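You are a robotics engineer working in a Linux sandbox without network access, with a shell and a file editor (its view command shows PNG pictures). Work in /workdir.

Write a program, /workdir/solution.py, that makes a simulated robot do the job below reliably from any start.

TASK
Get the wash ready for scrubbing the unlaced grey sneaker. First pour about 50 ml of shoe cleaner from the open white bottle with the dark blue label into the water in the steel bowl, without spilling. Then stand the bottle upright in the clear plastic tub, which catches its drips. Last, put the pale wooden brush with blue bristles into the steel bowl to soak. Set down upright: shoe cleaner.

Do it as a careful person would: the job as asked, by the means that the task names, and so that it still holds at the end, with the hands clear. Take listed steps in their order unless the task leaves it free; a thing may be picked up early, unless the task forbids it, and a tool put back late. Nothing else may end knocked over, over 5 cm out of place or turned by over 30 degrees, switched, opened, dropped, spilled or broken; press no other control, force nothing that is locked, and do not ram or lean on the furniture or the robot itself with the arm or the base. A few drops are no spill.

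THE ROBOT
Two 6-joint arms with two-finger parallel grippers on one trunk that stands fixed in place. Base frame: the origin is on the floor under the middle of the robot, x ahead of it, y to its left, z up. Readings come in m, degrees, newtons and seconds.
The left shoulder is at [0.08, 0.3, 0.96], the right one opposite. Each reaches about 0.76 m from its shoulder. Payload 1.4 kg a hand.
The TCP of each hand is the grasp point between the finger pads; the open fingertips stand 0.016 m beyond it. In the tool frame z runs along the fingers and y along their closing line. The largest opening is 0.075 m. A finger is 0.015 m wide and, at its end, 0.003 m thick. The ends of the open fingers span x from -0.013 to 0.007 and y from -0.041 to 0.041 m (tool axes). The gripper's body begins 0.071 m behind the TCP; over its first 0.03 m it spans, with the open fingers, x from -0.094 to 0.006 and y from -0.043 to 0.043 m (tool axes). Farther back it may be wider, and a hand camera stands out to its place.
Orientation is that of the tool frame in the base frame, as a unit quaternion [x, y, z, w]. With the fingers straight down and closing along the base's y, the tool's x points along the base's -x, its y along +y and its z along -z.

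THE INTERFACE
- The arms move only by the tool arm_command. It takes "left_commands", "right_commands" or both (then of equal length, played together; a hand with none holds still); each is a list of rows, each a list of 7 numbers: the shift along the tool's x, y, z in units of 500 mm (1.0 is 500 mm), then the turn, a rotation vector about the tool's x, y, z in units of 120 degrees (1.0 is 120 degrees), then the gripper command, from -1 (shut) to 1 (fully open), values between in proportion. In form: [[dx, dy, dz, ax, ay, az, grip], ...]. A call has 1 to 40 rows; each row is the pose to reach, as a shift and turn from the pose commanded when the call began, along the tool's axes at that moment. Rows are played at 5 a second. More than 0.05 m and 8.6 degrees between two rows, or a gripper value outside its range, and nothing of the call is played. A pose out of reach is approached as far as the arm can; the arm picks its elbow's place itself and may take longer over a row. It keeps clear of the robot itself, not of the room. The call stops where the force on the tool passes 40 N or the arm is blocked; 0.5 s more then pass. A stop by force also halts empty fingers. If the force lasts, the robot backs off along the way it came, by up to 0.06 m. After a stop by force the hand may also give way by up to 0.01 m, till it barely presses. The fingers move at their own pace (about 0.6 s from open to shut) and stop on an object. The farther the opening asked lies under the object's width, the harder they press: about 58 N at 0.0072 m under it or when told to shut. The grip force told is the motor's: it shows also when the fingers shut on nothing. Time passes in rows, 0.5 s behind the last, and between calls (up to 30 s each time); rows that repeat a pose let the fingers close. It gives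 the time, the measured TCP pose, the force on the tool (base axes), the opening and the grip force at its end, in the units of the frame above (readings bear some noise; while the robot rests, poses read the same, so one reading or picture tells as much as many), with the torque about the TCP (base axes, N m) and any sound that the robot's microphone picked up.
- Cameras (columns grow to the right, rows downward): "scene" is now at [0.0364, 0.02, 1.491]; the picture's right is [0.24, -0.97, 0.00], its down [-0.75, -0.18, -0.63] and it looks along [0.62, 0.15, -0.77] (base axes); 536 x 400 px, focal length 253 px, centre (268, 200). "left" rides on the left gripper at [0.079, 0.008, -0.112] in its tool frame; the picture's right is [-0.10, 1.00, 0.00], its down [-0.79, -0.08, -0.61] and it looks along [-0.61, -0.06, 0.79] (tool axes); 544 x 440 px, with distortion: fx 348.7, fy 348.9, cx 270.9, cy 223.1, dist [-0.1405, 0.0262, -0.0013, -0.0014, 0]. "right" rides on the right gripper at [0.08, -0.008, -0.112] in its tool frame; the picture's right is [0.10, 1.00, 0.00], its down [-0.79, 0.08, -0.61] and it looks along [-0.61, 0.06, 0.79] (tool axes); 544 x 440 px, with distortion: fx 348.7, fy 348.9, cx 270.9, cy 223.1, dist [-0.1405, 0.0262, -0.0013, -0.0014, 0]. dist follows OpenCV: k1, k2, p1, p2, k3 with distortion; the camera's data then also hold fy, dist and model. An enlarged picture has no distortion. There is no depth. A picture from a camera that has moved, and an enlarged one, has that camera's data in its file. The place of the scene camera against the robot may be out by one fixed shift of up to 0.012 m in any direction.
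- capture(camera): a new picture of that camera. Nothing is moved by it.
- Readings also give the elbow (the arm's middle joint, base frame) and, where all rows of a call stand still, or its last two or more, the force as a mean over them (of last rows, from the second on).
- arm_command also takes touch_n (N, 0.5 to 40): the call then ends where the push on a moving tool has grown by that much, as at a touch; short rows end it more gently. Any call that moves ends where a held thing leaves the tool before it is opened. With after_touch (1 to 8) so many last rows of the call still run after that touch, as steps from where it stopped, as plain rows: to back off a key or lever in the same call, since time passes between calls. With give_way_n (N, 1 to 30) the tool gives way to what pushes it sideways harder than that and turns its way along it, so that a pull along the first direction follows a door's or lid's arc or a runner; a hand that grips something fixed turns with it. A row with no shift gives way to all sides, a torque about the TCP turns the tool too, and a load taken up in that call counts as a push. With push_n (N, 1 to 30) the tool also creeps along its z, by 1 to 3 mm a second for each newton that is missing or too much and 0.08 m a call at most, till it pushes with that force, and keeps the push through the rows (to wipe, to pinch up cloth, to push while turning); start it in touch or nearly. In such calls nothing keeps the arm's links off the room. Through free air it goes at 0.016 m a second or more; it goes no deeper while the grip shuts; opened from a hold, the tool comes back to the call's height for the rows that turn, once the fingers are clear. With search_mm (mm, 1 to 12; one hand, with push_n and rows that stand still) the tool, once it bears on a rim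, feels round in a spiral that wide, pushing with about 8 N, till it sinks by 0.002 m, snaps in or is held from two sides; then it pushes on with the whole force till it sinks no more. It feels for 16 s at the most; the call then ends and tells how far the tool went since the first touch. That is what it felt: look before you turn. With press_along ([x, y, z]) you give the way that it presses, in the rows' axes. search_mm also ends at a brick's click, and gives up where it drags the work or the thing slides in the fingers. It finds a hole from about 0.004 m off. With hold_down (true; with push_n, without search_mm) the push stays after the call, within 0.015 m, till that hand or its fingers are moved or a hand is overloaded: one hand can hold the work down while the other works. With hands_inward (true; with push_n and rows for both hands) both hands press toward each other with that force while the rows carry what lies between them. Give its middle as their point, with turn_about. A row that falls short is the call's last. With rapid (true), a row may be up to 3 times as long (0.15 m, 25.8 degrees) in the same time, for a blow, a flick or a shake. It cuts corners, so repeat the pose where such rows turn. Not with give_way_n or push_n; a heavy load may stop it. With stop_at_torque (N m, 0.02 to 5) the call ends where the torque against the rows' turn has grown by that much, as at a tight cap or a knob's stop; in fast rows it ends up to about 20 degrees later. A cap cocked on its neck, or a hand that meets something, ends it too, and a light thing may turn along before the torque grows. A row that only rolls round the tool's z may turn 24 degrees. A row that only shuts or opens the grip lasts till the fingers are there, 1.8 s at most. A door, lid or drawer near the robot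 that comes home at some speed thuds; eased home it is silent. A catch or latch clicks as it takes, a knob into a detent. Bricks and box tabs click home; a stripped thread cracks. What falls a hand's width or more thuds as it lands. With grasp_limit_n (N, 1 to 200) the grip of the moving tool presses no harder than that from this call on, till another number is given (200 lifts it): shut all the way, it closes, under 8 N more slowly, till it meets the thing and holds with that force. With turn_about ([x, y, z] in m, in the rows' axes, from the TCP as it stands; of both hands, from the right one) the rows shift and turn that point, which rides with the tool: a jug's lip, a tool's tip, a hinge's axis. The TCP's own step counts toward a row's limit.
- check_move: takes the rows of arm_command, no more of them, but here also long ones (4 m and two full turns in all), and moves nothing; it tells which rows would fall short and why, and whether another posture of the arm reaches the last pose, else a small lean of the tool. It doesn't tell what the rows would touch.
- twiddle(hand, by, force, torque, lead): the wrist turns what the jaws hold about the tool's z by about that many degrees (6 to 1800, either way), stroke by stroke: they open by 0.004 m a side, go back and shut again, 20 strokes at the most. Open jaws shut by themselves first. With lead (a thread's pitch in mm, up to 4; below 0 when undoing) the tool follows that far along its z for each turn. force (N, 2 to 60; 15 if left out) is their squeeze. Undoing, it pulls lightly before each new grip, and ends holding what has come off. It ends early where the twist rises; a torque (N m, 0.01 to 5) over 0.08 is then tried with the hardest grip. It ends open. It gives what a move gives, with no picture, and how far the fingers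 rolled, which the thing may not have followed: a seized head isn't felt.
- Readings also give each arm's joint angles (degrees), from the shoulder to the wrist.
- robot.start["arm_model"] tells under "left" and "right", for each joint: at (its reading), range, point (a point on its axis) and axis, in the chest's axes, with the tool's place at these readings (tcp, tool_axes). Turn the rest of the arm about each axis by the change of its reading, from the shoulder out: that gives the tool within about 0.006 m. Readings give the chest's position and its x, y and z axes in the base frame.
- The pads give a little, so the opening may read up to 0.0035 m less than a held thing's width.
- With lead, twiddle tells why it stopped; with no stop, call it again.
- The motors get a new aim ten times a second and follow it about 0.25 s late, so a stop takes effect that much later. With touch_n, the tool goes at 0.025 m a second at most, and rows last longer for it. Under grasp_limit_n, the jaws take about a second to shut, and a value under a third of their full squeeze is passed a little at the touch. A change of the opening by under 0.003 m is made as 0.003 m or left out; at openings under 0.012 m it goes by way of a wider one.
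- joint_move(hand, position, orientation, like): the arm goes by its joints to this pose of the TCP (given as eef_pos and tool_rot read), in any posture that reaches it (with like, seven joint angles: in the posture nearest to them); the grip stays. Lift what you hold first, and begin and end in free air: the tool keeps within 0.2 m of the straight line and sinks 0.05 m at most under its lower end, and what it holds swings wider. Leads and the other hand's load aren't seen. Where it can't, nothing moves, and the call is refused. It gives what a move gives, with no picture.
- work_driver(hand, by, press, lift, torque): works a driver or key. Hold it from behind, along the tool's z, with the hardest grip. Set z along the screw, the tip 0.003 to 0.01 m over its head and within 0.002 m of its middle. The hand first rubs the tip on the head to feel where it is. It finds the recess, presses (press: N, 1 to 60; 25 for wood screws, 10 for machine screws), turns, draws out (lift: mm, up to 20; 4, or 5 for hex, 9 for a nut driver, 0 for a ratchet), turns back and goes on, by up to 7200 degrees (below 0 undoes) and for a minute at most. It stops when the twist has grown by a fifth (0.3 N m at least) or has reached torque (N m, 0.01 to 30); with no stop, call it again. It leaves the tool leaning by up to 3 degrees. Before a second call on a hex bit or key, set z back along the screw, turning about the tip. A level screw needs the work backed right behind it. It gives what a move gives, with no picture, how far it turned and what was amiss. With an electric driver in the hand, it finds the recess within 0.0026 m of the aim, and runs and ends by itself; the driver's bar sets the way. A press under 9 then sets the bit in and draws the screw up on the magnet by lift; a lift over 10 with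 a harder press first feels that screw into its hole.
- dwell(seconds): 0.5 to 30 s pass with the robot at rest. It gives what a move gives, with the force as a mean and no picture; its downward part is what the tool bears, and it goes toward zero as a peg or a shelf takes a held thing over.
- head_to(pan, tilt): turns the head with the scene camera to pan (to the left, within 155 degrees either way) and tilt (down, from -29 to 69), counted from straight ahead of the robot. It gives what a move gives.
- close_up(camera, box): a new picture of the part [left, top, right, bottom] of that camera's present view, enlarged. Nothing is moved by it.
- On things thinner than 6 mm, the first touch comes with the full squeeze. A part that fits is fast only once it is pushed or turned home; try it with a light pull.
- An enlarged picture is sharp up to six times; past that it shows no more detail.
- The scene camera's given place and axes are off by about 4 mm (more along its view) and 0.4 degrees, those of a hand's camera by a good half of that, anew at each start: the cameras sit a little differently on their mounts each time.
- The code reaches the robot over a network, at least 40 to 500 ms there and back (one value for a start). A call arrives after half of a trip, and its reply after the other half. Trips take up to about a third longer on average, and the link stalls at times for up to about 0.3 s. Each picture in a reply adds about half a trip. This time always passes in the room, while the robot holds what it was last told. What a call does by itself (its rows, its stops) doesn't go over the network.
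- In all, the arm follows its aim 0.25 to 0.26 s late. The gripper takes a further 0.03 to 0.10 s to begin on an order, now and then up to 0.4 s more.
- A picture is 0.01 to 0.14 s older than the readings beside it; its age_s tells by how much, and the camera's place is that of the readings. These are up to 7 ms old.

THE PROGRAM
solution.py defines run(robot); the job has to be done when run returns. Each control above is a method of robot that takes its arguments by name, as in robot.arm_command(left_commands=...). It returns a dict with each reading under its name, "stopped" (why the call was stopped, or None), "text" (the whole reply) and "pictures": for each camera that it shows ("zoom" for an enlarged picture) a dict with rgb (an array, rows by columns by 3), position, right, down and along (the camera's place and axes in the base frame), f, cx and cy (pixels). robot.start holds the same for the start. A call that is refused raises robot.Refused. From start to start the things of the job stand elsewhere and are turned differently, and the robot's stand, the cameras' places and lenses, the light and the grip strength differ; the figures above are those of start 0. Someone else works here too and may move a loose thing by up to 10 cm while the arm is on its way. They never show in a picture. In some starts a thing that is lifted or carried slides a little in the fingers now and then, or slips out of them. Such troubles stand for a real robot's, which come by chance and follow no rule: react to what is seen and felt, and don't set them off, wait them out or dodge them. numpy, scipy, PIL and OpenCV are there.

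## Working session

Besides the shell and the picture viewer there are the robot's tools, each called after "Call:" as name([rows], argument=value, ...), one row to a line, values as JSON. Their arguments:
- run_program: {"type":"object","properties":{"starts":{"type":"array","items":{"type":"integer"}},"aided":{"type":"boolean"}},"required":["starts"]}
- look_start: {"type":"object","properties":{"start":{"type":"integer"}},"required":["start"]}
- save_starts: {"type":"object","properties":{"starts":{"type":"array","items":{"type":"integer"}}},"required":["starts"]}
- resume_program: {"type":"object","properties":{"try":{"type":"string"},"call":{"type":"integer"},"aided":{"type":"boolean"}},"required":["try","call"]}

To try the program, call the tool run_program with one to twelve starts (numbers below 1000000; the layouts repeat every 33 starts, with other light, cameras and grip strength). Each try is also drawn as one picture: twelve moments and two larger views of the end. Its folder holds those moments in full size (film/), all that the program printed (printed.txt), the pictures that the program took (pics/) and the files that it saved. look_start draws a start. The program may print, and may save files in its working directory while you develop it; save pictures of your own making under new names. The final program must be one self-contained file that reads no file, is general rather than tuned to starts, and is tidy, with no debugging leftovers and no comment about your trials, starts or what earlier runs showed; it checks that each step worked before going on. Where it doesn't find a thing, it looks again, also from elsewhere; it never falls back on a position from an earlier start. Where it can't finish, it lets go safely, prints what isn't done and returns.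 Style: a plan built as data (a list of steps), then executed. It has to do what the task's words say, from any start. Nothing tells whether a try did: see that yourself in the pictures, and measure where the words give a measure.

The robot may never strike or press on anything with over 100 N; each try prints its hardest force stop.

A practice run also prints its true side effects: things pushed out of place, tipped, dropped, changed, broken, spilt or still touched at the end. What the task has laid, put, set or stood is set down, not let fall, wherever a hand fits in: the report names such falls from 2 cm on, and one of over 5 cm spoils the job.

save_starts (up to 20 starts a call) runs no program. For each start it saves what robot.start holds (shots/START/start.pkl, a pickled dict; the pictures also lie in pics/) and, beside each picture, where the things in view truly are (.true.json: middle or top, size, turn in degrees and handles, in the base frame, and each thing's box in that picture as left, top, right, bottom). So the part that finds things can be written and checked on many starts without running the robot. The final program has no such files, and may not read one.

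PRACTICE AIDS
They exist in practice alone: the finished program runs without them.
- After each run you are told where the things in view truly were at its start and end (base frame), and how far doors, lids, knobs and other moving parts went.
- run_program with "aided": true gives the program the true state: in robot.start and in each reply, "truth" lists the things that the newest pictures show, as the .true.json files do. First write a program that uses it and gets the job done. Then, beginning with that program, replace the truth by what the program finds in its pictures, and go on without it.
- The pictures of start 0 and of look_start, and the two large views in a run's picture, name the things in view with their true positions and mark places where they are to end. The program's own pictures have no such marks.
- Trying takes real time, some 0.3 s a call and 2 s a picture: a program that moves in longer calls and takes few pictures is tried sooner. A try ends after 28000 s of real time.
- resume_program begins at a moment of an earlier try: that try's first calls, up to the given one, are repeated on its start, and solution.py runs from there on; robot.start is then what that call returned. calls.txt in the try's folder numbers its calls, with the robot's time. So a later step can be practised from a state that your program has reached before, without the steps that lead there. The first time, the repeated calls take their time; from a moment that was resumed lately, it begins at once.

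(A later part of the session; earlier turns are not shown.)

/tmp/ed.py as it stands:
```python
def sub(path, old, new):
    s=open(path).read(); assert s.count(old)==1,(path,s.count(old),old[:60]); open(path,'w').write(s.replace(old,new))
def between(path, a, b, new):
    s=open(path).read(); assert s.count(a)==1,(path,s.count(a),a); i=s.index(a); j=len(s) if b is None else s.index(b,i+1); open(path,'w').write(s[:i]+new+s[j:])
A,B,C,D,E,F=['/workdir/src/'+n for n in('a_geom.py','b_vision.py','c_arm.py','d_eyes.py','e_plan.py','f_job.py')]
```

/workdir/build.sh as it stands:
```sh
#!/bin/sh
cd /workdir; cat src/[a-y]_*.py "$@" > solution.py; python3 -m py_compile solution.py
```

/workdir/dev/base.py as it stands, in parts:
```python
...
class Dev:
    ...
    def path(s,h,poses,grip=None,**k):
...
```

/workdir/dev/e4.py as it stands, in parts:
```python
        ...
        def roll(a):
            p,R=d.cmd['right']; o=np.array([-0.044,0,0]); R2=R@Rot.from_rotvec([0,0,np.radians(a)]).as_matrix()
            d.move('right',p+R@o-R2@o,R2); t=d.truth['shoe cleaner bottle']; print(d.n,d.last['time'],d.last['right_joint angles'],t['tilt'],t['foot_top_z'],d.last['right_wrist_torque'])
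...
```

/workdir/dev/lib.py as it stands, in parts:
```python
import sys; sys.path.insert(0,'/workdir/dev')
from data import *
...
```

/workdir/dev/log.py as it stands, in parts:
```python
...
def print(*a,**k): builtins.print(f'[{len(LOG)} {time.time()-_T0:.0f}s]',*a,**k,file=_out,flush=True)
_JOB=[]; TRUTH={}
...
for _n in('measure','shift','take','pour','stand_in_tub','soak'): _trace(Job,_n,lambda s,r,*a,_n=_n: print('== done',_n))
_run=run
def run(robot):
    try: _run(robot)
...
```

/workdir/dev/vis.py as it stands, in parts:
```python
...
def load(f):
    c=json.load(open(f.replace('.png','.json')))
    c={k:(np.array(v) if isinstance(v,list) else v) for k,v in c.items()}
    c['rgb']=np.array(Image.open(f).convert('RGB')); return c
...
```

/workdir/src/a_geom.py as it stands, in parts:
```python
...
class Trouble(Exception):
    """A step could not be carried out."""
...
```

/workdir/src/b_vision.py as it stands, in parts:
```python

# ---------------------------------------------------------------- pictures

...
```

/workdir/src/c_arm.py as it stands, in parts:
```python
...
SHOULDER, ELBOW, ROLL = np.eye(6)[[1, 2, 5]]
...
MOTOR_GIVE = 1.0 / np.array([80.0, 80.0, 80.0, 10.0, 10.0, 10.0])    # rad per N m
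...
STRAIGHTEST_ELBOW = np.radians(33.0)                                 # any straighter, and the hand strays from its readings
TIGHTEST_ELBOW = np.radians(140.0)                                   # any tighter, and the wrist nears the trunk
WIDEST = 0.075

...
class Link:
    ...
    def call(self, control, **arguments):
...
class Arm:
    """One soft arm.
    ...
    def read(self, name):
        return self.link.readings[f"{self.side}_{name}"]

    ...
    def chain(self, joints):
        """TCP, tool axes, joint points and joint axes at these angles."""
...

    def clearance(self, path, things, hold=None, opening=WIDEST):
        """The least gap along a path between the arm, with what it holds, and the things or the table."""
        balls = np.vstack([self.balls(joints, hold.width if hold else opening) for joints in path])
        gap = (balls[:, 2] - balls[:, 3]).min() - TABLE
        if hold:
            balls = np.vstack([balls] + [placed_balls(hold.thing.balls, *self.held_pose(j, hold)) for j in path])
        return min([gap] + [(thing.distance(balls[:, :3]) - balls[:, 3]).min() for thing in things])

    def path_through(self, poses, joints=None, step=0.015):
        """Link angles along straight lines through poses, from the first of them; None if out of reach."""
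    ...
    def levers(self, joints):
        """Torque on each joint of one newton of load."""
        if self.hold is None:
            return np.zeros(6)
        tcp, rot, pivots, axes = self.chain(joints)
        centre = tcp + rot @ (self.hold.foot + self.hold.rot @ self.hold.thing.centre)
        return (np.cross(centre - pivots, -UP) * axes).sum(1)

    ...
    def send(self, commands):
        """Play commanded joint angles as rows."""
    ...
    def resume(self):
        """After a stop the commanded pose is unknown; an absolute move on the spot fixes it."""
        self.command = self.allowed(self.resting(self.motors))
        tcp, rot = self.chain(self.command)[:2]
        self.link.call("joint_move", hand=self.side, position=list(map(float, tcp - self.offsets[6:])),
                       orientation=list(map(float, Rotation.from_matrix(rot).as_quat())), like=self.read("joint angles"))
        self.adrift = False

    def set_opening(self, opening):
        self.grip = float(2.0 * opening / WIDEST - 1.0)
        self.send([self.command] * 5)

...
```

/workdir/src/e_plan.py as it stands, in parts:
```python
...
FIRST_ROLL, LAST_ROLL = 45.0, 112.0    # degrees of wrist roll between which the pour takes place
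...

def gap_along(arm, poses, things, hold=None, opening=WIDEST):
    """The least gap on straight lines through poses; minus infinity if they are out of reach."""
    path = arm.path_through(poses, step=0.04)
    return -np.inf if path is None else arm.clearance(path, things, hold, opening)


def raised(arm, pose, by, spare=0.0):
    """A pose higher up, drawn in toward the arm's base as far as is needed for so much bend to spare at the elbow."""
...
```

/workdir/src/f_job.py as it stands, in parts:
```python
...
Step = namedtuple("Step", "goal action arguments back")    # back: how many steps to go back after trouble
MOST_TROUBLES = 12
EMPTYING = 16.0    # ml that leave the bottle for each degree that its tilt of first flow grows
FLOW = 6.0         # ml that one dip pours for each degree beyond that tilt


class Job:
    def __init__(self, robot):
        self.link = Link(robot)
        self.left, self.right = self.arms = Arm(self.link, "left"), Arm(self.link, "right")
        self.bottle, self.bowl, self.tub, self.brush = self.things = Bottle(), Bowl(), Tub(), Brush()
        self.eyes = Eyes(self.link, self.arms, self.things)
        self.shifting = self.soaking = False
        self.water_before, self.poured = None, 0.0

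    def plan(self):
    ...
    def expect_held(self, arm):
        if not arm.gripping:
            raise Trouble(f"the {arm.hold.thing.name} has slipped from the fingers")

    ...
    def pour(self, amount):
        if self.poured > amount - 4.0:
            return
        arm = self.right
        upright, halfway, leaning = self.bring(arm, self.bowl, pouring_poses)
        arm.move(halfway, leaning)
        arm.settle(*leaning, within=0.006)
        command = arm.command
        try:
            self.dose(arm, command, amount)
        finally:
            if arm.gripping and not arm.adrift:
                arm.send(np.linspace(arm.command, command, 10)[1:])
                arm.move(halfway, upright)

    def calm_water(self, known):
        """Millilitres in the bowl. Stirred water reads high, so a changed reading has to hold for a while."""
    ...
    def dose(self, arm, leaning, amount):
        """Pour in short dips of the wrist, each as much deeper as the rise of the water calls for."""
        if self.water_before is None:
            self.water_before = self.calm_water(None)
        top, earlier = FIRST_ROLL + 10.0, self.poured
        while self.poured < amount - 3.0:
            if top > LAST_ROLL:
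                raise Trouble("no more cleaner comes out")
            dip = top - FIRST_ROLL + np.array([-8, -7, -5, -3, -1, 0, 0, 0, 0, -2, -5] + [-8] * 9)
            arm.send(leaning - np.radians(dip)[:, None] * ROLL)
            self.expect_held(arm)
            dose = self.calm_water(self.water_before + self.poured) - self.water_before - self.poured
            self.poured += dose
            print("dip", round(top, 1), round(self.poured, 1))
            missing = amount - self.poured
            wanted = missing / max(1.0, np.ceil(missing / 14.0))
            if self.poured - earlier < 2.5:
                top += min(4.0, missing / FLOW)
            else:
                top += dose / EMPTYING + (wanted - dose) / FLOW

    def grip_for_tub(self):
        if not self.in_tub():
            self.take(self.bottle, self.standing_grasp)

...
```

Call:
resume_program(try="021_start26", call=63)

```text
start 26: the program ran to its end; ended at 219 s after 54 calls; force stops 0; side effects: cleaner tipped; cleaner is still touched; cleaner does not stay where it was left; picture: runs/023_start26/film.png
truly, at the start (base frame, m): shoe cleaner bottle middle [0.752, 0.037, 0.844], turned -160.0 degrees; steel bowl middle [0.578, 0.21, 0.793], turned -48.0 degrees; plastic tub middle [0.767, -0.234, 0.77], turned 47.0 degrees; wooden block brush middle [0.577, -0.01, 0.772], turned 58.0 degrees; shoelace middle [0.571, 0.479, 0.752]; unlaced sneaker middle [0.754, 0.35, 0.814], turned 157.0 degrees
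truly, at the end (base frame, m): shoe cleaner bottle middle [0.668, 0.172, 0.88], turned -127.0 degrees; steel bowl middle [0.578, 0.21, 0.793], turned -48.0 degrees; plastic tub middle [0.767, -0.234, 0.77], turned 47.0 degrees; unlaced sneaker middle [0.754, 0.35, 0.814], turned 157.0 degrees; horsehair brush middle [0.932, 0.267, 0.771], turned 1.0 degrees; shoelace middle [0.571, 0.479, 0.752]; microfibre cloth middle [1.002, 0.087, 0.762], its own corners [[0.992, 0.001, 0.757], [0.967, 0.14, 0.768], [1.068, 0.185, 0.752], [0.923, 0.133, 0.768]], 44% lying open
8.4, 0.0, 92.2, -56.0, 86.8, -44.7] [4.1, 3.9, -3.9]
   err 39.1 (out -1.0 up 39.1) rot 5.29 [41.8, 48.1, 0.0, 92.2, -55.6, 86.8, -44.7] [4.2, 4.4, -5.5]
   err 39.4 (out -0.6 up 39.4) rot 5.50 [41.8, 47.6, 0.0, 92.2, -55.0, 86.8, -44.7] [3.0, 4.3, -4.0]
   err 41.9 (out -0.4 up 41.9) rot 5.69 [41.8, 47.4, 0.0, 92.2, -54.6, 86.8, -44.7] [2.1, 2.5, -5.0]
   err 44.8 (out -0.2 up 44.8) rot 5.96 [41.8, 47.2, 0.0, 92.2, -54.1, 86.8, -44.7] [1.8, 1.2, -5.6]
   err 40.9 (out 0.0 up 40.9) rot 5.62 [41.8, 46.5, 0.0, 92.2, -53.7, 86.8, -44.7] [3.7, 3.3, -5.2]
   err 43.7 (out 0.1 up 43.7) rot 5.86 [41.9, 46.3, 0.0, 92.2, -53.2, 86.8, -44.7] [2.2, 3.3, -5.3]
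pitch near None
   err 16.8 (out 0.1 up 16.8) rot 3.78 [41.8, 47.4, 0.0, 92.5, -56.7, 86.8, -44.7] [0.7, 0.1, 1.6]
   err 23.0 (out -0.0 up 23.0) rot 4.46 [41.9, 48.1, 0.0, 92.6, -57.4, 86.8, -44.7] [2.4, 2.4, -0.6]
   err 22.7 (out 0.3 up 22.7) rot 4.64 [41.9, 48.2, 0.0, 92.8, -58.0, 86.8, -44.7] [-0.4, 0.8, 0.1]
   err 23.4 (out 0.2 up 23.4) rot 4.77 [41.8, 48.5, 0.0, 92.8, -58.5, 86.8, -44.7] [-1.4, 0.1, 0.4]
   err 23.2 (out 0.2 up 23.2) rot 5.28 [41.8, 48.6, 0.0, 92.8, -58.8, 86.8, -44.7] [0.3, 0.5, 0.4]
   err 25.9 (out 0.2 up 25.9) rot 5.34 [41.8, 49.2, 0.0, 92.8, -59.8, 86.6, -44.8] [-2.5, -0.7, -0.2]
   err 25.8 (out 0.3 up 25.8) rot 5.26 [41.8, 49.5, 0.0, 92.8, -60.8, 86.8, -44.8] [1.8, 2.1, -2.6]
   err 27.9 (out 0.2 up 27.9) rot 5.27 [41.8, 50.1, 0.0, 92.8, -61.7, 86.8, -44.8] [-2.9, -2.3, 0.0]
   err 26.7 (out 0.0 up 26.7) rot 5.31 [41.8, 50.2, 0.0, 92.8, -62.4, 86.8, -44.9] [-3.9, -2.4, 0.8]
   err 27.1 (out 0.2 up 27.1) rot 5.29 [41.9, 50.5, 0.0, 92.8, -63.2, 86.8, -44.9] [-1.7, -1.1, 2.0]
up None
   err 38.5 (out 2.9 up 38.4) rot 5.73 [41.8, 75.7, 0.0, 46.2, -36.9, 86.7, -44.7] [-14.5, -12.2, 0.5]
   err 31.8 (out 0.7 up 31.8) rot 4.90 [41.8, 75.7, 0.0, 44.9, -36.3, 86.7, -44.7] [-7.2, -7.6, -1.8]
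   err 34.7 (out 0.5 up 34.7) rot 5.09 [41.8, 75.7, 0.0, 44.6, -35.9, 86.7, -44.7] [2.5, 2.7, -2.7]
   err 38.6 (out 0.6 up 38.6) rot 5.35 [41.8, 75.7, 0.0, 44.6, -35.5, 86.7, -44.7] [-1.9, -1.6, -2.6]
   err 41.3 (out 0.5 up 41.3) rot 5.31 [41.8, 75.7, 0.0, 44.5, -35.5, 86.7, -44.7] [4.0, 4.8, -3.3]
   err 44.3 (out 0.6 up 44.3) rot 5.50 [41.7, 75.6, 0.0, 44.5, -35.3, 86.7, -44.7] [4.8, 3.7, -5.5]
   err 48.7 (out 0.7 up 48.7) rot 5.88 [41.7, 75.6, 0.0, 44.5, -34.8, 86.6, -44.7] [8.0, 6.6, -7.2]
   err 52.7 (out 0.6 up 52.7) rot 6.07 [41.8, 75.6, 0.0, 44.5, -34.6, 86.7, -44.7] [5.5, 4.2, -5.4]
   STOP
```

```bash
cd /workdir && head -32 runs/023_start26/printed.txt
```

```text
up None
   err 33.9 (out -0.2 up 33.9) rot 5.26 [41.9, 76.4, 0.0, 44.1, -35.7, 86.8, -45.2] [4.0, 5.1, -3.0]
   err 36.8 (out -0.1 up 36.8) rot 5.37 [41.8, 76.3, 0.0, 44.1, -35.7, 86.8, -45.0] [2.1, 1.8, -1.7]
   err 39.3 (out 0.1 up 39.3) rot 5.42 [41.9, 76.3, 0.0, 44.1, -35.6, 86.8, -45.0] [4.0, 2.7, -4.1]
   err 42.8 (out 0.0 up 42.8) rot 5.44 [41.8, 76.3, 0.0, 44.1, -35.6, 86.7, -45.0] [-3.4, -1.7, -2.0]
   err 45.7 (out 0.0 up 45.7) rot 5.63 [41.9, 76.3, 0.0, 44.1, -35.4, 86.8, -45.0] [6.5, 5.6, -5.1]
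   err 49.7 (out 0.7 up 49.7) rot 5.95 [41.9, 76.0, 0.0, 44.6, -35.2, 86.8, -45.0] [7.4, 7.5, -4.8]
   err 50.7 (out 0.8 up 50.7) rot 5.82 [41.9, 75.7, 0.0, 44.6, -35.0, 86.8, -45.0] [5.0, 5.4, -6.2]
   err 51.4 (out 0.8 up 51.4) rot 5.96 [41.9, 75.4, 0.0, 44.6, -34.6, 86.8, -44.9] [4.9, 5.0, -5.4]
   err 55.4 (out 0.9 up 55.4) rot 6.56 [41.8, 75.2, 0.0, 44.7, -33.9, 86.7, -44.9] [7.4, 6.5, -6.4]
   err 52.1 (out 0.6 up 52.1) rot 6.14 [41.8, 74.8, 0.0, 44.6, -33.8, 86.8, -44.9] [4.7, 4.0, -5.4]
   STOP
pitch None
   err 31.4 (out 1.0 up 31.4) rot 5.69 [41.9, 75.5, 0.0, 45.0, -35.3, 86.8, -44.6] [-9.1, -8.0, 1.2]
   err 29.8 (out 0.8 up 29.8) rot 5.46 [41.8, 75.7, 0.0, 45.0, -36.4, 86.8, -44.7] [-1.0, -0.3, -0.5]
   err 31.0 (out 1.3 up 31.0) rot 5.69 [41.8, 75.9, 0.0, 45.0, -36.9, 86.8, -44.6] [-6.4, -6.0, -0.8]
   err 32.4 (out 1.1 up 32.4) rot 5.77 [41.8, 76.3, 0.0, 45.1, -37.7, 86.7, -44.7] [-6.5, -6.5, 0.6]
   err 33.1 (out 1.3 up 33.1) rot 5.86 [41.9, 76.6, 0.0, 45.0, -38.3, 86.8, -44.7] [0.5, -0.7, -1.5]
   err 34.0 (out 1.2 up 34.0) rot 6.07 [41.8, 76.9, 0.0, 44.8, -38.7, 86.7, -44.7] [-5.7, -6.9, 0.5]
   err 33.8 (out 0.7 up 33.8) rot 5.88 [41.8, 77.5, 0.0, 44.4, -39.6, 86.8, -44.7] [-9.0, -9.8, 1.8]
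   err 33.5 (out 0.1 up 33.5) rot 6.11 [41.8, 77.8, 0.0, 43.8, -39.6, 86.7, -44.7] [-8.1, -6.8, 0.4]
   err 34.0 (out 0.1 up 34.0) rot 6.07 [41.8, 78.2, 0.0, 43.6, -40.5, 86.8, -44.7] [-8.2, -7.8, 0.9]
   err 30.0 (out -1.3 up 30.0) rot 5.32 [41.8, 78.9, 0.0, 42.5, -41.1, 86.7, -44.7] [6.2, 5.7, -3.0]
up near None
   err 31.3 (out -1.2 up 31.3) rot 4.87 [41.8, 49.0, 0.0, 92.1, -56.9, 86.8, -44.7] [6.3, 6.8, -5.9]
   err 34.8 (out -1.5 up 34.8) rot 5.02 [41.8, 49.0, 0.0, 92.2, -56.8, 86.8, -44.7] [4.2, 4.5, -5.8]
   err 38.0 (out -1.4 up 38.0) rot 5.21 [41.9, 48.8, 0.0, 92.2, -56.4, 86.8, -44.7] [5.0, 3.1, -4.3]
   err 38.2 (out -0.9 up 38.2) rot 5.35 [41.8, 48.4, 0.0, 92.2, -56.0, 86.8, -44.7] [4.1, 3.9, -3.9]
   err 39.1 (out -1.0 up 39.1) rot 5.29 [41.8, 48.1, 0.0, 92.2, -55.6, 86.8, -44.7] [4.2, 4.4, -5.5]
   err 39.4 (out -0.6 up 39.4) rot 5.50 [41.8, 47.6, 0.0, 92.2, -55.0, 86.8, -44.7] [3.0, 4.3, -4.0]
   err 41.9 (out -0.4 up 41.9) rot 5.69 [41.8, 47.4, 0.0, 92.2, -54.6, 86.8, -44.7] [2.1, 2.5, -5.0]
   err 44.8 (out -0.2 up 44.8) rot 5.96 [41.8, 47.2, 0.0, 92.2, -54.1, 86.8, -44.7] [1.8, 1.2, -5.6]
```

```bash
cd /workdir && cat > dev/x26.py <<'E'

import pickle
def run(robot):
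    start,L=pickle.load(open('/workdir/runs/021_start26/log.pkl','rb')) if False else STATE
    now=robot.start; robot.start=start
    job=Job(robot); job.link.call('dwell',seconds=0.5); arm=job.right; s=L
    arm.offsets,arm.lag,arm.command=s['offsets'],s['lag'],s['command']; arm.grip=-1.0
    arm.hold=Hold(job.bottle,*s['hold'][1:]); leaning=arm.command.copy(); motors=arm.motors
    for ease in (0.0,0.3,0.0,0.3):
        stops=0; out=[]
        for k in range(10):
            top=55+3*k
            dip=top-FIRST_ROLL+np.array([-8,-7,-5,-3,-1,0,0,0,0,-2,-5]+[-8]*4)
            cmds=leaning-np.radians(dip)[:,None]*ROLL
            cmds[-1]+=ease*MOTOR_GIVE*arm.levers(arm.motors)*arm.lag[0]
            try:
                arm.send(cmds); out.append('%.0f(%.0f)'%(1e3*np.linalg.norm(arm.chain(arm.command)[0]-arm.offsets[6:]-arm.read('eef_pos')),1e3*(arm.read('eef_pos')[2]-arm.chain(cmds[-2])[0][2])))
            except Trouble as t:
                out.append('STOP'); arm.resume()
                arm.send([leaning+(leaning-motors)*0.5]*3+[leaning])
        print(ease,' '.join(out))
E
python3 - <<'E'
import pickle,numpy as np,sys
sys.path.insert(0,'/workdir/dev')
start,L=pickle.load(open('/workdir/runs/021_start26/log.pkl','rb'))
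st={k:v for k,v in start.items() if k not in('pictures','truth','text')}
s=L[63][5]['arms']['right']; s={k:s[k] for k in('offsets','lag','command','hold')}
np.set_printoptions(precision=10)
open('/workdir/dev/x26s.py','w').write('\narray=np.array\nSTATE=('+repr(st)+','+repr(s)+')\n')
E
./build.sh dev/x26s.py dev/x26.py && python3 -c "import solution"
```

```text
(no output)
```

Call:
resume_program(try="021_start26", call=63)

```text
start 26: the program ran to its end; ended at 344 s after 55 calls; force stops 0; side effects: cleaner tipped; cleaner is still touched; picture: runs/024_start26/film.png
truly, at the start (base frame, m): shoe cleaner bottle middle [0.752, 0.037, 0.844], turned -160.0 degrees; steel bowl middle [0.578, 0.21, 0.793], turned -48.0 degrees; plastic tub middle [0.767, -0.234, 0.77], turned 47.0 degrees; wooden block brush middle [0.577, -0.01, 0.772], turned 58.0 degrees; shoelace middle [0.571, 0.479, 0.752]; unlaced sneaker middle [0.754, 0.35, 0.814], turned 157.0 degrees
truly, at the end (base frame, m): shoe cleaner bottle middle [0.688, 0.146, 0.921], turned -127.0 degrees; steel bowl middle [0.578, 0.21, 0.793], turned -48.0 degrees; plastic tub middle [0.767, -0.234, 0.77], turned 47.0 degrees; unlaced sneaker middle [0.754, 0.35, 0.814], turned 157.0 degrees; horsehair brush middle [0.932, 0.267, 0.771], turned 1.0 degrees; shoelace middle [0.571, 0.479, 0.752]; microfibre cloth middle [1.002, 0.087, 0.762], its own corners [[0.992, 0.001, 0.757], [0.967, 0.14, 0.768], [1.068, 0.185, 0.752], [0.923, 0.133, 0.768]], 44% lying open
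0.0 43(-42) 44(-43) STOP STOP 43(-42) 44(-44) 42(-41) 37(-37) 40(-39) STOP
0.3 35(-46) 38(-49) 37(-48) 36(-47) 34(-45) 33(-44) 37(-48) 27(-38) 35(-46) STOP
0.0 33(-33) 35(-34) 42(-41) 37(-37) STOP STOP 41(-40) 42(-42) STOP 38(-38)
0.3 34(-45) 32(-43) 38(-49) 29(-40) 32(-43) 33(-44) 32(-43) 37(-48) 36(-47) 30(-41)
```

```bash
cd /workdir && python3 - <<'E'
exec(open('/tmp/ed.py').read())
sub(C,'''TIGHTEST_ELBOW = np.radians(140.0)                                   # any tighter, and the wrist nears the trunk
''','''TIGHTEST_ELBOW = np.radians(152.0)                                   # any tighter, and the wrist nears the trunk
''')
sub(E,'''    path = arm.path_through(poses, step=0.04)
    return -np.inf if path is None else arm.clearance(path, things, hold, opening)
''','''    path = arm.path_through(poses, step=0.04)
    if path is None or (path @ ELBOW).max() > TIGHTEST_ELBOW - np.radians(12.0):
        return -np.inf
    return arm.clearance(path, things, hold)
''')
sub(E,'''def gap_along(arm, poses, things, hold=None, opening=WIDEST):
    """The least gap on straight lines through poses; minus infinity if they are out of reach."""''','''def gap_along(arm, poses, things, hold=None):
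    """The least gap on straight lines through poses; minus infinity if they are too far out or too close in."""''')
sub(C,'''    def clearance(self, path, things, hold=None, opening=WIDEST):''','''    def clearance(self, path, things, hold=None):''')
sub(C,'''hold.width if hold else opening)''','''hold.width if hold else WIDEST)''')
sub(C,'''    def set_opening(self, opening):''','''    def roll(self, command, angles):
        """Roll the wrist alone, to the left, by each of some degrees from a command.

        A loaded hand that ends a call far below its aim counts as blocked, so the last row
        leaves half of the load to the joints' friction.
        """
        commands = command - np.radians(angles)[:, None] * ROLL
        commands[-1] += 0.5 * MOTOR_GIVE * self.lag[0] * self.levers(self.motors)
        self.send(commands)

    def set_opening(self, opening):''')
sub(F,'MOST_TROUBLES = 12','MOST_TROUBLES = 20')
sub(F,'''        self.water_before, self.poured = None, 0.0
''','''        self.water_before, self.poured, self.deepest = None, 0.0, FIRST_ROLL
''')
between(F,'''        if self.water_before is None:
            self.water_before = self.calm_water(None)''','''    def grip_for_tub''','''        level = self.calm_water(None)
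        if self.water_before is None:
            self.water_before = level
        self.poured = earlier = level - self.water_before
        self.deepest = max(FIRST_ROLL + 10.0, self.deepest - 12.0)
        while self.poured < amount - 3.0:
            if self.deepest > LAST_ROLL:
                raise Trouble("no more cleaner comes out")
            arm.roll(leaning, self.deepest - FIRST_ROLL + DIP)
            self.expect_held(arm)
            dose = self.calm_water(self.water_before + self.poured) - self.water_before - self.poured
            self.poured += dose
            missing = amount - self.poured
            wanted = missing / max(1.0, np.ceil(missing / 14.0))
            if self.poured - earlier < 2.5:
                self.deepest += min(4.0, missing / FLOW)
            else:
                self.deepest += dose / EMPTYING + (wanted - dose) / FLOW

''')
sub(F,'''FLOW = 6.0         # ml that one dip pours for each degree beyond that tilt
''','''FLOW = 6.0         # ml that one dip pours for each degree beyond that tilt
DIP = np.array([-8, -7, -5, -3, -1, 0, 0, 0, 0, -2, -5] + [-8] * 9)    # each row's degrees from a dip's deepest
''')
s=open('dev/log.py').read()
s=s.replace("_run=run\n","""_roll=Arm.roll
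def _r(self,c,a):
    j=_JOB[0]; print('dip',round(j.deepest,1),round(j.poured,1),'(before)'); _roll(self,c,a)
Arm.roll=_r
_run=run
""")
open('dev/log.py','w').write(s)
E
grep -n "opening=\|gap_along(" src/*.py | head -20; ./build.sh dev/log.py && python3 -c "
import ast;ast.parse(open('solution.py').read())"; cat dev/p1.py
```

```text
src/c_arm.py:131:    def balls(self, joints, opening=WIDEST, camera=True):
src/e_plan.py:32:def gap_along(arm, poses, things, hold=None):
src/e_plan.py:89:    return gap_along(grasp.arm, [pose, *way_out(grasp.arm, pose)], others)
src/e_plan.py:106:        return min(gap_along(arm, [pose, raised(arm, pose, over)], others, hold),
src/e_plan.py:107:                   gap_along(arm, [pose, *way_out(arm, pose)], others))
src/e_plan.py:154:        room_in_bowl = gap_along(grasp.arm, poses, others) if poses else 0.0
src/e_plan.py:171:    return choose(options, lambda poses: gap_along(arm, poses, others, arm.hold), least=-0.01)
src/e_plan.py:194:        return gap_along(arm, poses + [rolled(poses[-1], roll) for roll in rolls], others, hold)
src/e_plan.py:211:        return -np.inf if arm.solve(*pose) is None else gap_along(arm, [pose, raised(arm, pose, 0.1)], others)
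from lib import *
import time; sys.path.insert(0,'/workdir'); import kin
class FR: Refused=Exception
def world(i):
    r=FR(); r.start=kin.start(i); l=Link(r); T=kin.layout(i); th={}
    for k,C in dict(bottle=Bottle,bowl=Bowl,tub=Tub,brush=Brush).items():
        t=C(); t.foot=at_height(T[k]['centre'],TABLE); t.yaw=T[k]['yaw']; th[k]=t
    return Arm(l,'left'),Arm(l,'right'),th
def desc(g):
    if g is None: return '-'
    return f'{g.arm.side[0]} p{np.degrees(np.arcsin(-g.rot[2,2])):.0f} l{np.degrees(np.arcsin(g.rot[2,1])):.0f}'
if __name__=='__main__':
  for i in range(33):
    t0=time.time(); L,R,th=world(i); B,W,T,C=[th[k] for k in('bottle','bowl','tub','brush')]
    g=body_grasp(R,B,[W,T,C]); s=f'{i:2d} R{apart(B.foot,R.base):.3f} body {desc(g)}'
    if g: s+=f' gap {grasp_gap(g,B,[W,T,C])*1e3:.0f}'
    else:
        n=neck_grasp([L,R],B,[W,T,C]); s+=f' neck {desc(n)}'+(f' gap {grasp_gap(n,B,[W,T,C],False)*1e3:.0f} short {(grasp_pose(n,B)[0]-B.foot)@unit(at_height(n.rot[:,2],0))*-1e3:.0f}' if n else '')
        g=Grasp(R,0.108*UP,tool_axes(0,22),0.061,0.01); B.foot=np.array([0.65,-0.3,TABLE])
    h=hold_at(grasp_pose(g,B),B,0.061); pp=pouring_poses(R,h,W,[W,T,C]); sd=set_down_poses(R,h,T.foot,[W,C],0.06)
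    s+=' | pour '+('-' if pp is None else f'sw{azimuth(pp[2][1][:,2])-R.bearing(W.foot):.0f} z{rolled(pp[2],45)[0][2]:.3f} gap {gap_along(R,pp+[rolled(pp[2],32),rolled(pp[2],64)],[W,T,C],h)*1e3:.0f}')+f' tub {sd is not None}'
    B.foot=T.foot.copy()
    b=brush_grasp([L,R],C,[W,T,B],W); s+=f' | brush {desc(b)}'
    if b: sps=soaking_poses(b.arm,hold_at(grasp_pose(b,C),C,0.041),W,[W,T,B]); sp=sps[1]; s+=f' gap {grasp_gap(b,C,[W,T,B])*1e3:.0f} soak p{np.degrees(np.arcsin(-sp[1][2,2])):.0f} z{sp[0][2]:.3f} gap {gap_along(b.arm,sps,[W,T,B])*1e3:.0f}'
    print(s,f'{time.time()-t0:.1f}s')
```

```bash
cd /workdir && python3 - <<'E'
exec(open('/tmp/ed.py').read())
sub(F,'''                arm.send(np.linspace(arm.command, command, 10)[1:])
''','''                arm.roll(command, np.linspace(np.degrees((command - arm.command) @ ROLL), 0.0, 10)[1:])
''')
E
./build.sh dev/log.py && cd dev && timeout 500 python3 p1.py | cut -c1-170
```

```text
 0 R0.748 body - neck l p20 l0 gap 36 short -4 | pour sw-0 z0.935 gap 13 tub True | brush l p60 l0 gap 20 soak p60 z0.812 gap 27 1.3s
 1 R0.842 body - neck l p11 l0 gap 8 short 6 | pour sw0 z0.935 gap 13 tub True | brush l p76 l10 gap 12 soak p76 z0.812 gap 23 5.8s
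 2 R0.715 body r p22 l0 gap 29 | pour sw-0 z0.935 gap 13 tub True | brush l p80 l0 gap 19 soak p80 z0.812 gap 26 1.0s
 3 R0.698 body r p22 l0 gap 50 | pour sw0 z0.935 gap 13 tub True | brush l p60 l0 gap 20 soak p60 z0.812 gap 27 1.2s
 4 R0.786 body - neck l p13 l0 gap 15 short 0 | pour sw0 z0.935 gap 13 tub True | brush l p60 l0 gap 20 soak p60 z0.812 gap 27 1.8s
 5 R0.732 body r p22 l0 gap 47 | pour sw0 z0.935 gap 13 tub True | brush l p60 l0 gap 20 soak p60 z0.812 gap 27 1.0s
 6 R0.749 body r p12 l0 gap 35 | pour sw0 z0.947 gap 11 tub True | brush l p49 l10 gap 14 soak p58 z0.817 gap 19 6.7s
 7 R0.756 body - neck r p7 l0 gap 45 short -4 | pour sw0 z0.935 gap 13 tub True | brush l p80 l0 gap 19 soak p70 z0.817 gap 29 1.5s
 8 R0.734 body r p17 l0 gap 28 | pour sw0 z0.947 gap 16 tub True | brush l p90 l0 gap 17 soak p90 z0.812 gap 25 1.2s
 9 R0.754 body - neck l p28 l0 gap 52 short -4 | pour sw0 z0.935 gap 13 tub True | brush l p60 l0 gap 20 soak p60 z0.812 gap 27 1.1s
10 R0.688 body r p22 l0 gap 24 | pour sw0 z0.935 gap 13 tub True | brush l p60 l0 gap 20 soak p60 z0.812 gap 27 0.8s
11 R0.707 body r p22 l0 gap 32 | pour sw0 z0.935 gap 13 tub True | brush l p70 l0 gap 19 soak p70 z0.812 gap 27 0.8s
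12 R0.769 body - neck r p-5 l0 gap 21 short -2 | pour sw0 z0.935 gap 13 tub True | brush r p60 l0 gap 20 soak p50 z0.817 gap 23 1.6s
13 R0.828 body - neck l p28 l0 gap 54 short -4 | pour sw0 z0.935 gap 13 tub True | brush l p60 l0 gap 20 soak p60 z0.812 gap 27 1.4s
14 R0.811 body - neck l p20 l0 gap 30 short -4 | pour sw0 z0.935 gap 13 tub True | brush l p60 l0 gap 20 soak p60 z0.812 gap 27 2.5s
15 R0.772 body - neck l p28 l0 gap 59 short -4 | pour sw0 z0.935 gap 13 tub True | brush l p60 l0 gap 20 soak p60 z0.812 gap 27 1.9s
16 R0.711 body r p22 l0 gap 27 | pour sw0 z0.935 gap 13 tub True | brush l p60 l0 gap 20 soak p60 z0.812 gap 27 0.9s
17 R0.748 body r p12 l0 gap 37 | pour sw0 z0.947 gap 11 tub True | brush l p60 l0 gap 20 soak p60 z0.812 gap 27 2.1s
18 R0.712 body r p22 l0 gap 18 | pour sw0 z0.935 gap 13 tub True | brush l p59 l10 gap 13 soak p59 z0.812 gap 18 3.9s
19 R0.702 body r p22 l0 gap 28 | pour sw0 z0.935 gap 13 tub True | brush l p60 l0 gap 20 soak p60 z0.812 gap 27 1.5s
20 R0.679 body r p22 l0 gap 18 | pour sw0 z0.935 gap 13 tub True | brush l p40 l0 gap 22 soak p50 z0.817 gap 25 1.2s
21 R0.688 body r p22 l0 gap 24 | pour sw0 z0.935 gap 13 tub True | brush l p60 l0 gap 20 soak p60 z0.812 gap 27 0.9s
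22 R0.666 body r p22 l0 gap 26 | pour sw0 z0.935 gap 13 tub True | brush l p60 l0 gap 20 soak p60 z0.812 gap 27 0.8s
23 R0.709 body r p22 l0 gap 24 | pour sw0 z0.935 gap 13 tub True | brush l p60 l0 gap 20 soak p60 z0.812 gap 27 1.3s
24 R0.779 body - neck l p28 l0 gap 53 short -4 | pour sw0 z0.935 gap 13 tub True | brush l p60 l0 gap 20 soak p60 z0.812 gap 27 1.3s
25 R0.763 body - neck l p13 l0 gap 24 short -4 | pour sw0 z0.935 gap 13 tub True | brush l p80 l0 gap 19 soak p80 z0.812 gap 26 2.4s
26 R0.770 body - neck l p13 l0 gap 25 short -4 | pour sw0 z0.935 gap 13 tub True | brush l p54 l-20 gap 7 soak p63 z0.817 gap 15 9.6s
27 R0.746 body r p12 l0 gap 11 | pour sw0 z0.947 gap 11 tub True | brush l p62 l20 gap 6 soak p62 z0.812 gap 13 4.9s
28 R0.777 body - neck l p20 l0 gap 33 short -4 | pour sw0 z0.935 gap 13 tub True | brush l p60 l0 gap 20 soak p60 z0.812 gap 27 1.2s
29 R0.763 body - neck l p28 l0 gap 64 short -4 | pour sw0 z0.935 gap 13 tub True | brush l p60 l0 gap 20 soak p60 z0.812 gap 27 1.2s
30 R0.749 body r p12 l0 gap 30 | pour sw0 z0.947 gap 11 tub True | brush r p60 l0 gap 20 soak p50 z0.817 gap 23 1.4s
31 R0.782 body - neck l p9 l0 gap 11 short 7 | pour sw-0 z0.935 gap 13 tub True | brush r p59 l-10 gap 13 soak p40 z0.821 gap 14 10.6s
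32 R0.683 body r p22 l0 gap 41 | pour sw0 z0.935 gap 13 tub True | brush l p60 l0 gap 20 soak p60 z0.812 gap 27 0.8s
```

Call:
run_program(starts=[26,3,16,19,21,23,24,25,28,29,30,32], aided=true)

```text
start 26: the program ran to its end; ended at 452 s after 179 calls; force stops 0; side effects: none; picture: runs/025_start26/film.png
truly, at the start (base frame, m): shoe cleaner bottle middle [0.752, 0.037, 0.844], turned -160.0 degrees; steel bowl middle [0.578, 0.21, 0.793], turned -48.0 degrees; plastic tub middle [0.767, -0.234, 0.77], turned 47.0 degrees; wooden block brush middle [0.577, -0.01, 0.772], turned 58.0 degrees; shoelace middle [0.571, 0.479, 0.752]; unlaced sneaker middle [0.754, 0.35, 0.814], turned 157.0 degrees
truly, at the end (base frame, m): shoe cleaner bottle middle [0.762, -0.235, 0.848], turned 176.0 degrees; steel bowl middle [0.578, 0.21, 0.793], turned -48.0 degrees; plastic tub middle [0.767, -0.234, 0.77], turned 47.0 degrees; wooden block brush middle [0.577, 0.207, 0.801], turned -9.0 degrees; shoelace middle [0.571, 0.479, 0.752]

start 3: the program ran to its end; ended at 295 s after 139 calls; force stops 0; side effects: none; picture: runs/025_start3/film.png
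truly, at the start (base frame, m): shoe cleaner bottle middle [0.699, -0.02, 0.844], turned 107.0 degrees; steel bowl middle [0.48, 0.169, 0.793], turned -146.0 degrees; plastic tub middle [0.619, -0.264, 0.77], turned -8.0 degrees; wooden block brush middle [0.363, -0.023, 0.772], turned -155.0 degrees; shoelace middle [0.465, 0.443, 0.752]; unlaced sneaker middle [0.648, 0.314, 0.814], turned 157.0 degrees
truly, at the end (base frame, m): shoe cleaner bottle middle [0.62, -0.265, 0.848], turned 79.0 degrees; steel bowl middle [0.48, 0.169, 0.793], turned -146.0 degrees; plastic tub middle [0.619, -0.264, 0.77], turned -8.0 degrees; wooden block brush middle [0.48, 0.172, 0.801], turned 164.0 degrees; shoelace middle [0.465, 0.443, 0.752]; unlaced sneaker middle [0.648, 0.314, 0.814], turned 157.0 degrees

start 16: the program ran to its end; ended at 259 s after 140 calls; force stops 0; side effects: none; picture: runs/025_start16/film.png
truly, at the start (base frame, m): shoe cleaner bottle middle [0.65, 0.097, 0.844], turned 126.0 degrees; steel bowl middle [0.474, 0.148, 0.793], turned -45.0 degrees; plastic tub middle [0.524, -0.153, 0.77], turned -118.0 degrees; wooden block brush middle [0.346, -0.004, 0.772], turned 179.0 degrees; shoelace middle [0.43, 0.479, 0.752]; unlaced sneaker middle [0.613, 0.35, 0.814], turned 157.0 degrees; horsehair brush middle [0.791, 0.267, 0.771], turned 1.0 degrees
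truly, at the end (base frame, m): shoe cleaner bottle middle [0.525, -0.147, 0.848], turned 80.0 degrees; steel bowl middle [0.474, 0.148, 0.793], turned -45.0 degrees; plastic tub middle [0.524, -0.153, 0.77], turned -118.0 degrees; wooden block brush middle [0.477, 0.154, 0.801], turned 160.0 degrees; shoelace middle [0.43, 0.479, 0.752]; unlaced sneaker middle [0.613, 0.35, 0.814], turned 157.0 degrees

start 19: the program ran to its end; ended at 257 s after 137 calls; force stops 0; side effects: none; picture: runs/025_start19/film.png
truly, at the start (base frame, m): shoe cleaner bottle middle [0.674, 0.04, 0.844], turned 100.0 degrees; steel bowl middle [0.544, 0.148, 0.793], turned -45.0 degrees; plastic tub middle [0.636, -0.214, 0.77], turned 107.0 degrees; wooden block brush middle [0.45, 0.0, 0.772], turned 30.0 degrees; shoelace middle [0.501, 0.479, 0.752]; unlaced sneaker middle [0.684, 0.35, 0.814], turned 157.0 degrees
truly, at the end (base frame, m): shoe cleaner bottle middle [0.637, -0.214, 0.848], turned 79.0 degrees; steel bowl middle [0.544, 0.148, 0.793], turned -45.0 degrees; plastic tub middle [0.637, -0.214, 0.77], turned 107.0 degrees; wooden block brush middle [0.544, 0.145, 0.801], turned -18.0 degrees; shoelace middle [0.501, 0.479, 0.752]; unlaced sneaker middle [0.684, 0.35, 0.814], turned 157.0 degrees

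start 21: the program ran to its end; ended at 310 s after 154 calls; force stops 0; side effects: none; picture: runs/025_start21/film.png
truly, at the start (base frame, m): shoe cleaner bottle middle [0.689, -0.022, 0.844], turned -32.0 degrees; steel bowl middle [0.445, 0.206, 0.793], turned -130.0 degrees; plastic tub middle [0.6, -0.148, 0.77], turned -64.0 degrees; wooden block brush middle [0.354, -0.025, 0.772], turned 21.0 degrees; shoelace middle [0.43, 0.479, 0.752]; unlaced sneaker middle [0.613, 0.35, 0.814], turned 157.0 degrees; horsehair brush middle [0.791, 0.267, 0.771], turned 1.0 degrees
truly, at the end (base frame, m): shoe cleaner bottle middle [0.598, -0.145, 0.848], turned -30.0 degrees; steel bowl middle [0.445, 0.206, 0.793], turned -130.0 degrees; plastic tub middle [0.6, -0.148, 0.77], turned -65.0 degrees; wooden block brush middle [0.447, 0.208, 0.801], turned 166.0 degrees; shoelace middle [0.43, 0.479, 0.752]; unlaced sneaker middle [0.613, 0.35, 0.814], turned 157.0 degrees

start 23: the program ran to its end; ended at 278 s after 144 calls; force stops 0; side effects: none; picture: runs/025_start23/film.png
truly, at the start (base frame, m): shoe cleaner bottle middle [0.705, -0.006, 0.844], turned -13.0 degrees; steel bowl middle [0.474, 0.237, 0.793], turned -52.0 degrees; plastic tub middle [0.581, -0.111, 0.77], turned -110.0 degrees; wooden block brush middle [0.407, 0.0, 0.772], turned -130.0 degrees; shoelace middle [0.465, 0.514, 0.752]; unlaced sneaker middle [0.648, 0.385, 0.814], turned 157.0 degrees; horsehair brush middle [0.826, 0.303, 0.771], turned 1.0 degrees
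truly, at the end (base frame, m): shoe cleaner bottle middle [0.578, -0.113, 0.848], turned 7.0 degrees; steel bowl middle [0.474, 0.237, 0.793], turned -52.0 degrees; plastic tub middle [0.581, -0.111, 0.77], turned -110.0 degrees; wooden block brush middle [0.479, 0.241, 0.801], turned 171.0 degrees; shoelace middle [0.465, 0.514, 0.752]; unlaced sneaker middle [0.648, 0.385, 0.814], turned 157.0 degrees

start 24: the program ran to its end; ended at 332 s after 159 calls; force stops 0; side effects: none; picture: runs/025_start24/film.png
truly, at the start (base frame, m): shoe cleaner bottle middle [0.7, 0.144, 0.844], turned 74.0 degrees; steel bowl middle [0.494, 0.215, 0.793], turned 123.0 degrees; plastic tub middle [0.598, -0.054, 0.77], turned 38.0 degrees; wooden block brush middle [0.402, -0.019, 0.772], turned 161.0 degrees; shoelace middle [0.465, 0.514, 0.752]; unlaced sneaker middle [0.648, 0.385, 0.814], turned 157.0 degrees; horsehair brush middle [0.826, 0.303, 0.771], turned 1.0 degrees
truly, at the end (base frame, m): shoe cleaner bottle middle [0.6, -0.052, 0.848], turned 45.0 degrees; steel bowl middle [0.494, 0.215, 0.793], turned 123.0 degrees; plastic tub middle [0.598, -0.054, 0.77], turned 38.0 degrees; wooden block brush middle [0.498, 0.218, 0.801], turned 170.0 degrees; shoelace middle [0.465, 0.514, 0.752]; unlaced sneaker middle [0.648, 0.385, 0.814], turned 157.0 degrees

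start 25: the program ran to its end; ended at 410 s after 212 calls; force stops 0; side effects: none; picture: runs/025_start25/film.png
truly, at the start (base frame, m): shoe cleaner bottle middle [0.748, 0.03, 0.844], turned -132.0 degrees; steel bowl middle [0.522, 0.181, 0.793], turned 129.0 degrees; plastic tub middle [0.61, -0.151, 0.77], turned 43.0 degrees; wooden block brush middle [0.465, -0.023, 0.772], turned 99.0 degrees; shoelace middle [0.501, 0.479, 0.752]; unlaced sneaker middle [0.684, 0.35, 0.814], turned 157.0 degrees
truly, at the end (base frame, m): shoe cleaner bottle middle [0.614, -0.149, 0.848], turned -148.0 degrees; steel bowl middle [0.522, 0.181, 0.793], turned 129.0 degrees; plastic tub middle [0.61, -0.151, 0.77], turned 43.0 degrees; wooden block brush middle [0.524, 0.183, 0.801], turned 165.0 degrees; shoelace middle [0.501, 0.479, 0.752]; unlaced sneaker middle [0.684, 0.35, 0.814], turned 157.0 degrees

start 28: the program ran to its end; ended at 413 s after 214 calls; force stops 0; side effects: none; picture: runs/025_start28/film.png
truly, at the start (base frame, m): shoe cleaner bottle middle [0.747, 0.064, 0.844], turned -153.0 degrees; steel bowl middle [0.539, 0.113, 0.793], turned -129.0 degrees; plastic tub middle [0.711, -0.104, 0.77], turned -32.0 degrees; wooden block brush middle [0.434, -0.038, 0.772], turned 176.0 degrees; shoelace middle [0.501, 0.408, 0.752]; unlaced sneaker middle [0.684, 0.279, 0.814], turned 157.0 degrees
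truly, at the end (base frame, m): shoe cleaner bottle middle [0.712, -0.104, 0.848], turned -178.0 degrees; steel bowl middle [0.539, 0.113, 0.793], turned -129.0 degrees; plastic tub middle [0.711, -0.104, 0.77], turned -32.0 degrees; wooden block brush middle [0.542, 0.116, 0.801], turned 158.0 degrees; shoelace middle [0.501, 0.408, 0.752]; unlaced sneaker middle [0.684, 0.279, 0.814], turned 157.0 degrees

start 29: the program ran to its end; ended at 324 s after 166 calls; force stops 0; side effects: none; picture: runs/025_start29/film.png
truly, at the start (base frame, m): shoe cleaner bottle middle [0.684, 0.138, 0.844], turned -115.0 degrees; steel bowl middle [0.503, 0.2, 0.793], turned -123.0 degrees; plastic tub middle [0.635, -0.191, 0.77], turned 91.0 degrees; wooden block brush middle [0.412, 0.025, 0.772], turned -13.0 degrees; shoelace middle [0.465, 0.514, 0.752]; unlaced sneaker middle [0.648, 0.385, 0.814], turned 157.0 degrees; horsehair brush middle [0.826, 0.303, 0.771], turned 1.0 degrees
truly, at the end (base frame, m): shoe cleaner bottle middle [0.635, -0.191, 0.848], turned -151.0 degrees; steel bowl middle [0.503, 0.2, 0.793], turned -123.0 degrees; plastic tub middle [0.635, -0.191, 0.77], turned 91.0 degrees; wooden block brush middle [0.504, 0.199, 0.801], turned -13.0 degrees; shoelace middle [0.465, 0.514, 0.752]; unlaced sneaker middle [0.648, 0.385, 0.814], turned 157.0 degrees

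start 30: the program ran to its end; ended at 392 s after 171 calls; force stops 0; side effects: none; picture: runs/025_start30/film.png
truly, at the start (base frame, m): shoe cleaner bottle middle [0.771, -0.065, 0.844], turned -20.0 degrees; steel bowl middle [0.503, 0.132, 0.793], turned -154.0 degrees; plastic tub middle [0.707, -0.322, 0.77], turned -3.0 degrees; wooden block brush middle [0.566, -0.101, 0.772], turned -143.0 degrees; shoelace middle [0.501, 0.408, 0.752]; unlaced sneaker middle [0.684, 0.279, 0.814], turned 157.0 degrees
truly, at the end (base frame, m): shoe cleaner bottle middle [0.708, -0.322, 0.848], turned -41.0 degrees; steel bowl middle [0.503, 0.132, 0.793], turned -154.0 degrees; plastic tub middle [0.707, -0.322, 0.77], turned -3.0 degrees; wooden block brush middle [0.507, 0.136, 0.801], turned -136.0 degrees; shoelace middle [0.501, 0.408, 0.752]; unlaced sneaker middle [0.684, 0.279, 0.814], turned 157.0 degrees
truly, parts that move: small spray bottle trigger turns from 0 (shut) to 20 (open) degrees: -0 at the start, -0 to -0 on the way, -0 at the end

start 32: the program ran to its end; ended at 268 s after 148 calls; force stops 0; side effects: none; picture: runs/025_start32/film.png
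truly, at the start (base frame, m): shoe cleaner bottle middle [0.621, 0.089, 0.844], turned -162.0 degrees; steel bowl middle [0.489, 0.218, 0.793], turned 49.0 degrees; plastic tub middle [0.738, -0.203, 0.77], turned 27.0 degrees; wooden block brush middle [0.486, -0.096, 0.772], turned 3.0 degrees; shoelace middle [0.501, 0.479, 0.752]; unlaced sneaker middle [0.684, 0.35, 0.814], turned 157.0 degrees
truly, at the end (base frame, m): shoe cleaner bottle middle [0.737, -0.203, 0.848], turned 172.0 degrees; steel bowl middle [0.489, 0.218, 0.793], turned 49.0 degrees; plastic tub middle [0.738, -0.203, 0.77], turned 27.0 degrees; wooden block brush middle [0.489, 0.216, 0.801], turned -11.0 degrees; shoelace middle [0.501, 0.479, 0.752]; unlaced sneaker middle [0.684, 0.35, 0.814], turned 157.0 degrees
truly, parts that move: small spray bottle trigger turns from 0 (shut) to 20 (open) degrees: -0 at the start, -0 to -0 on the way, -0 at the end
```

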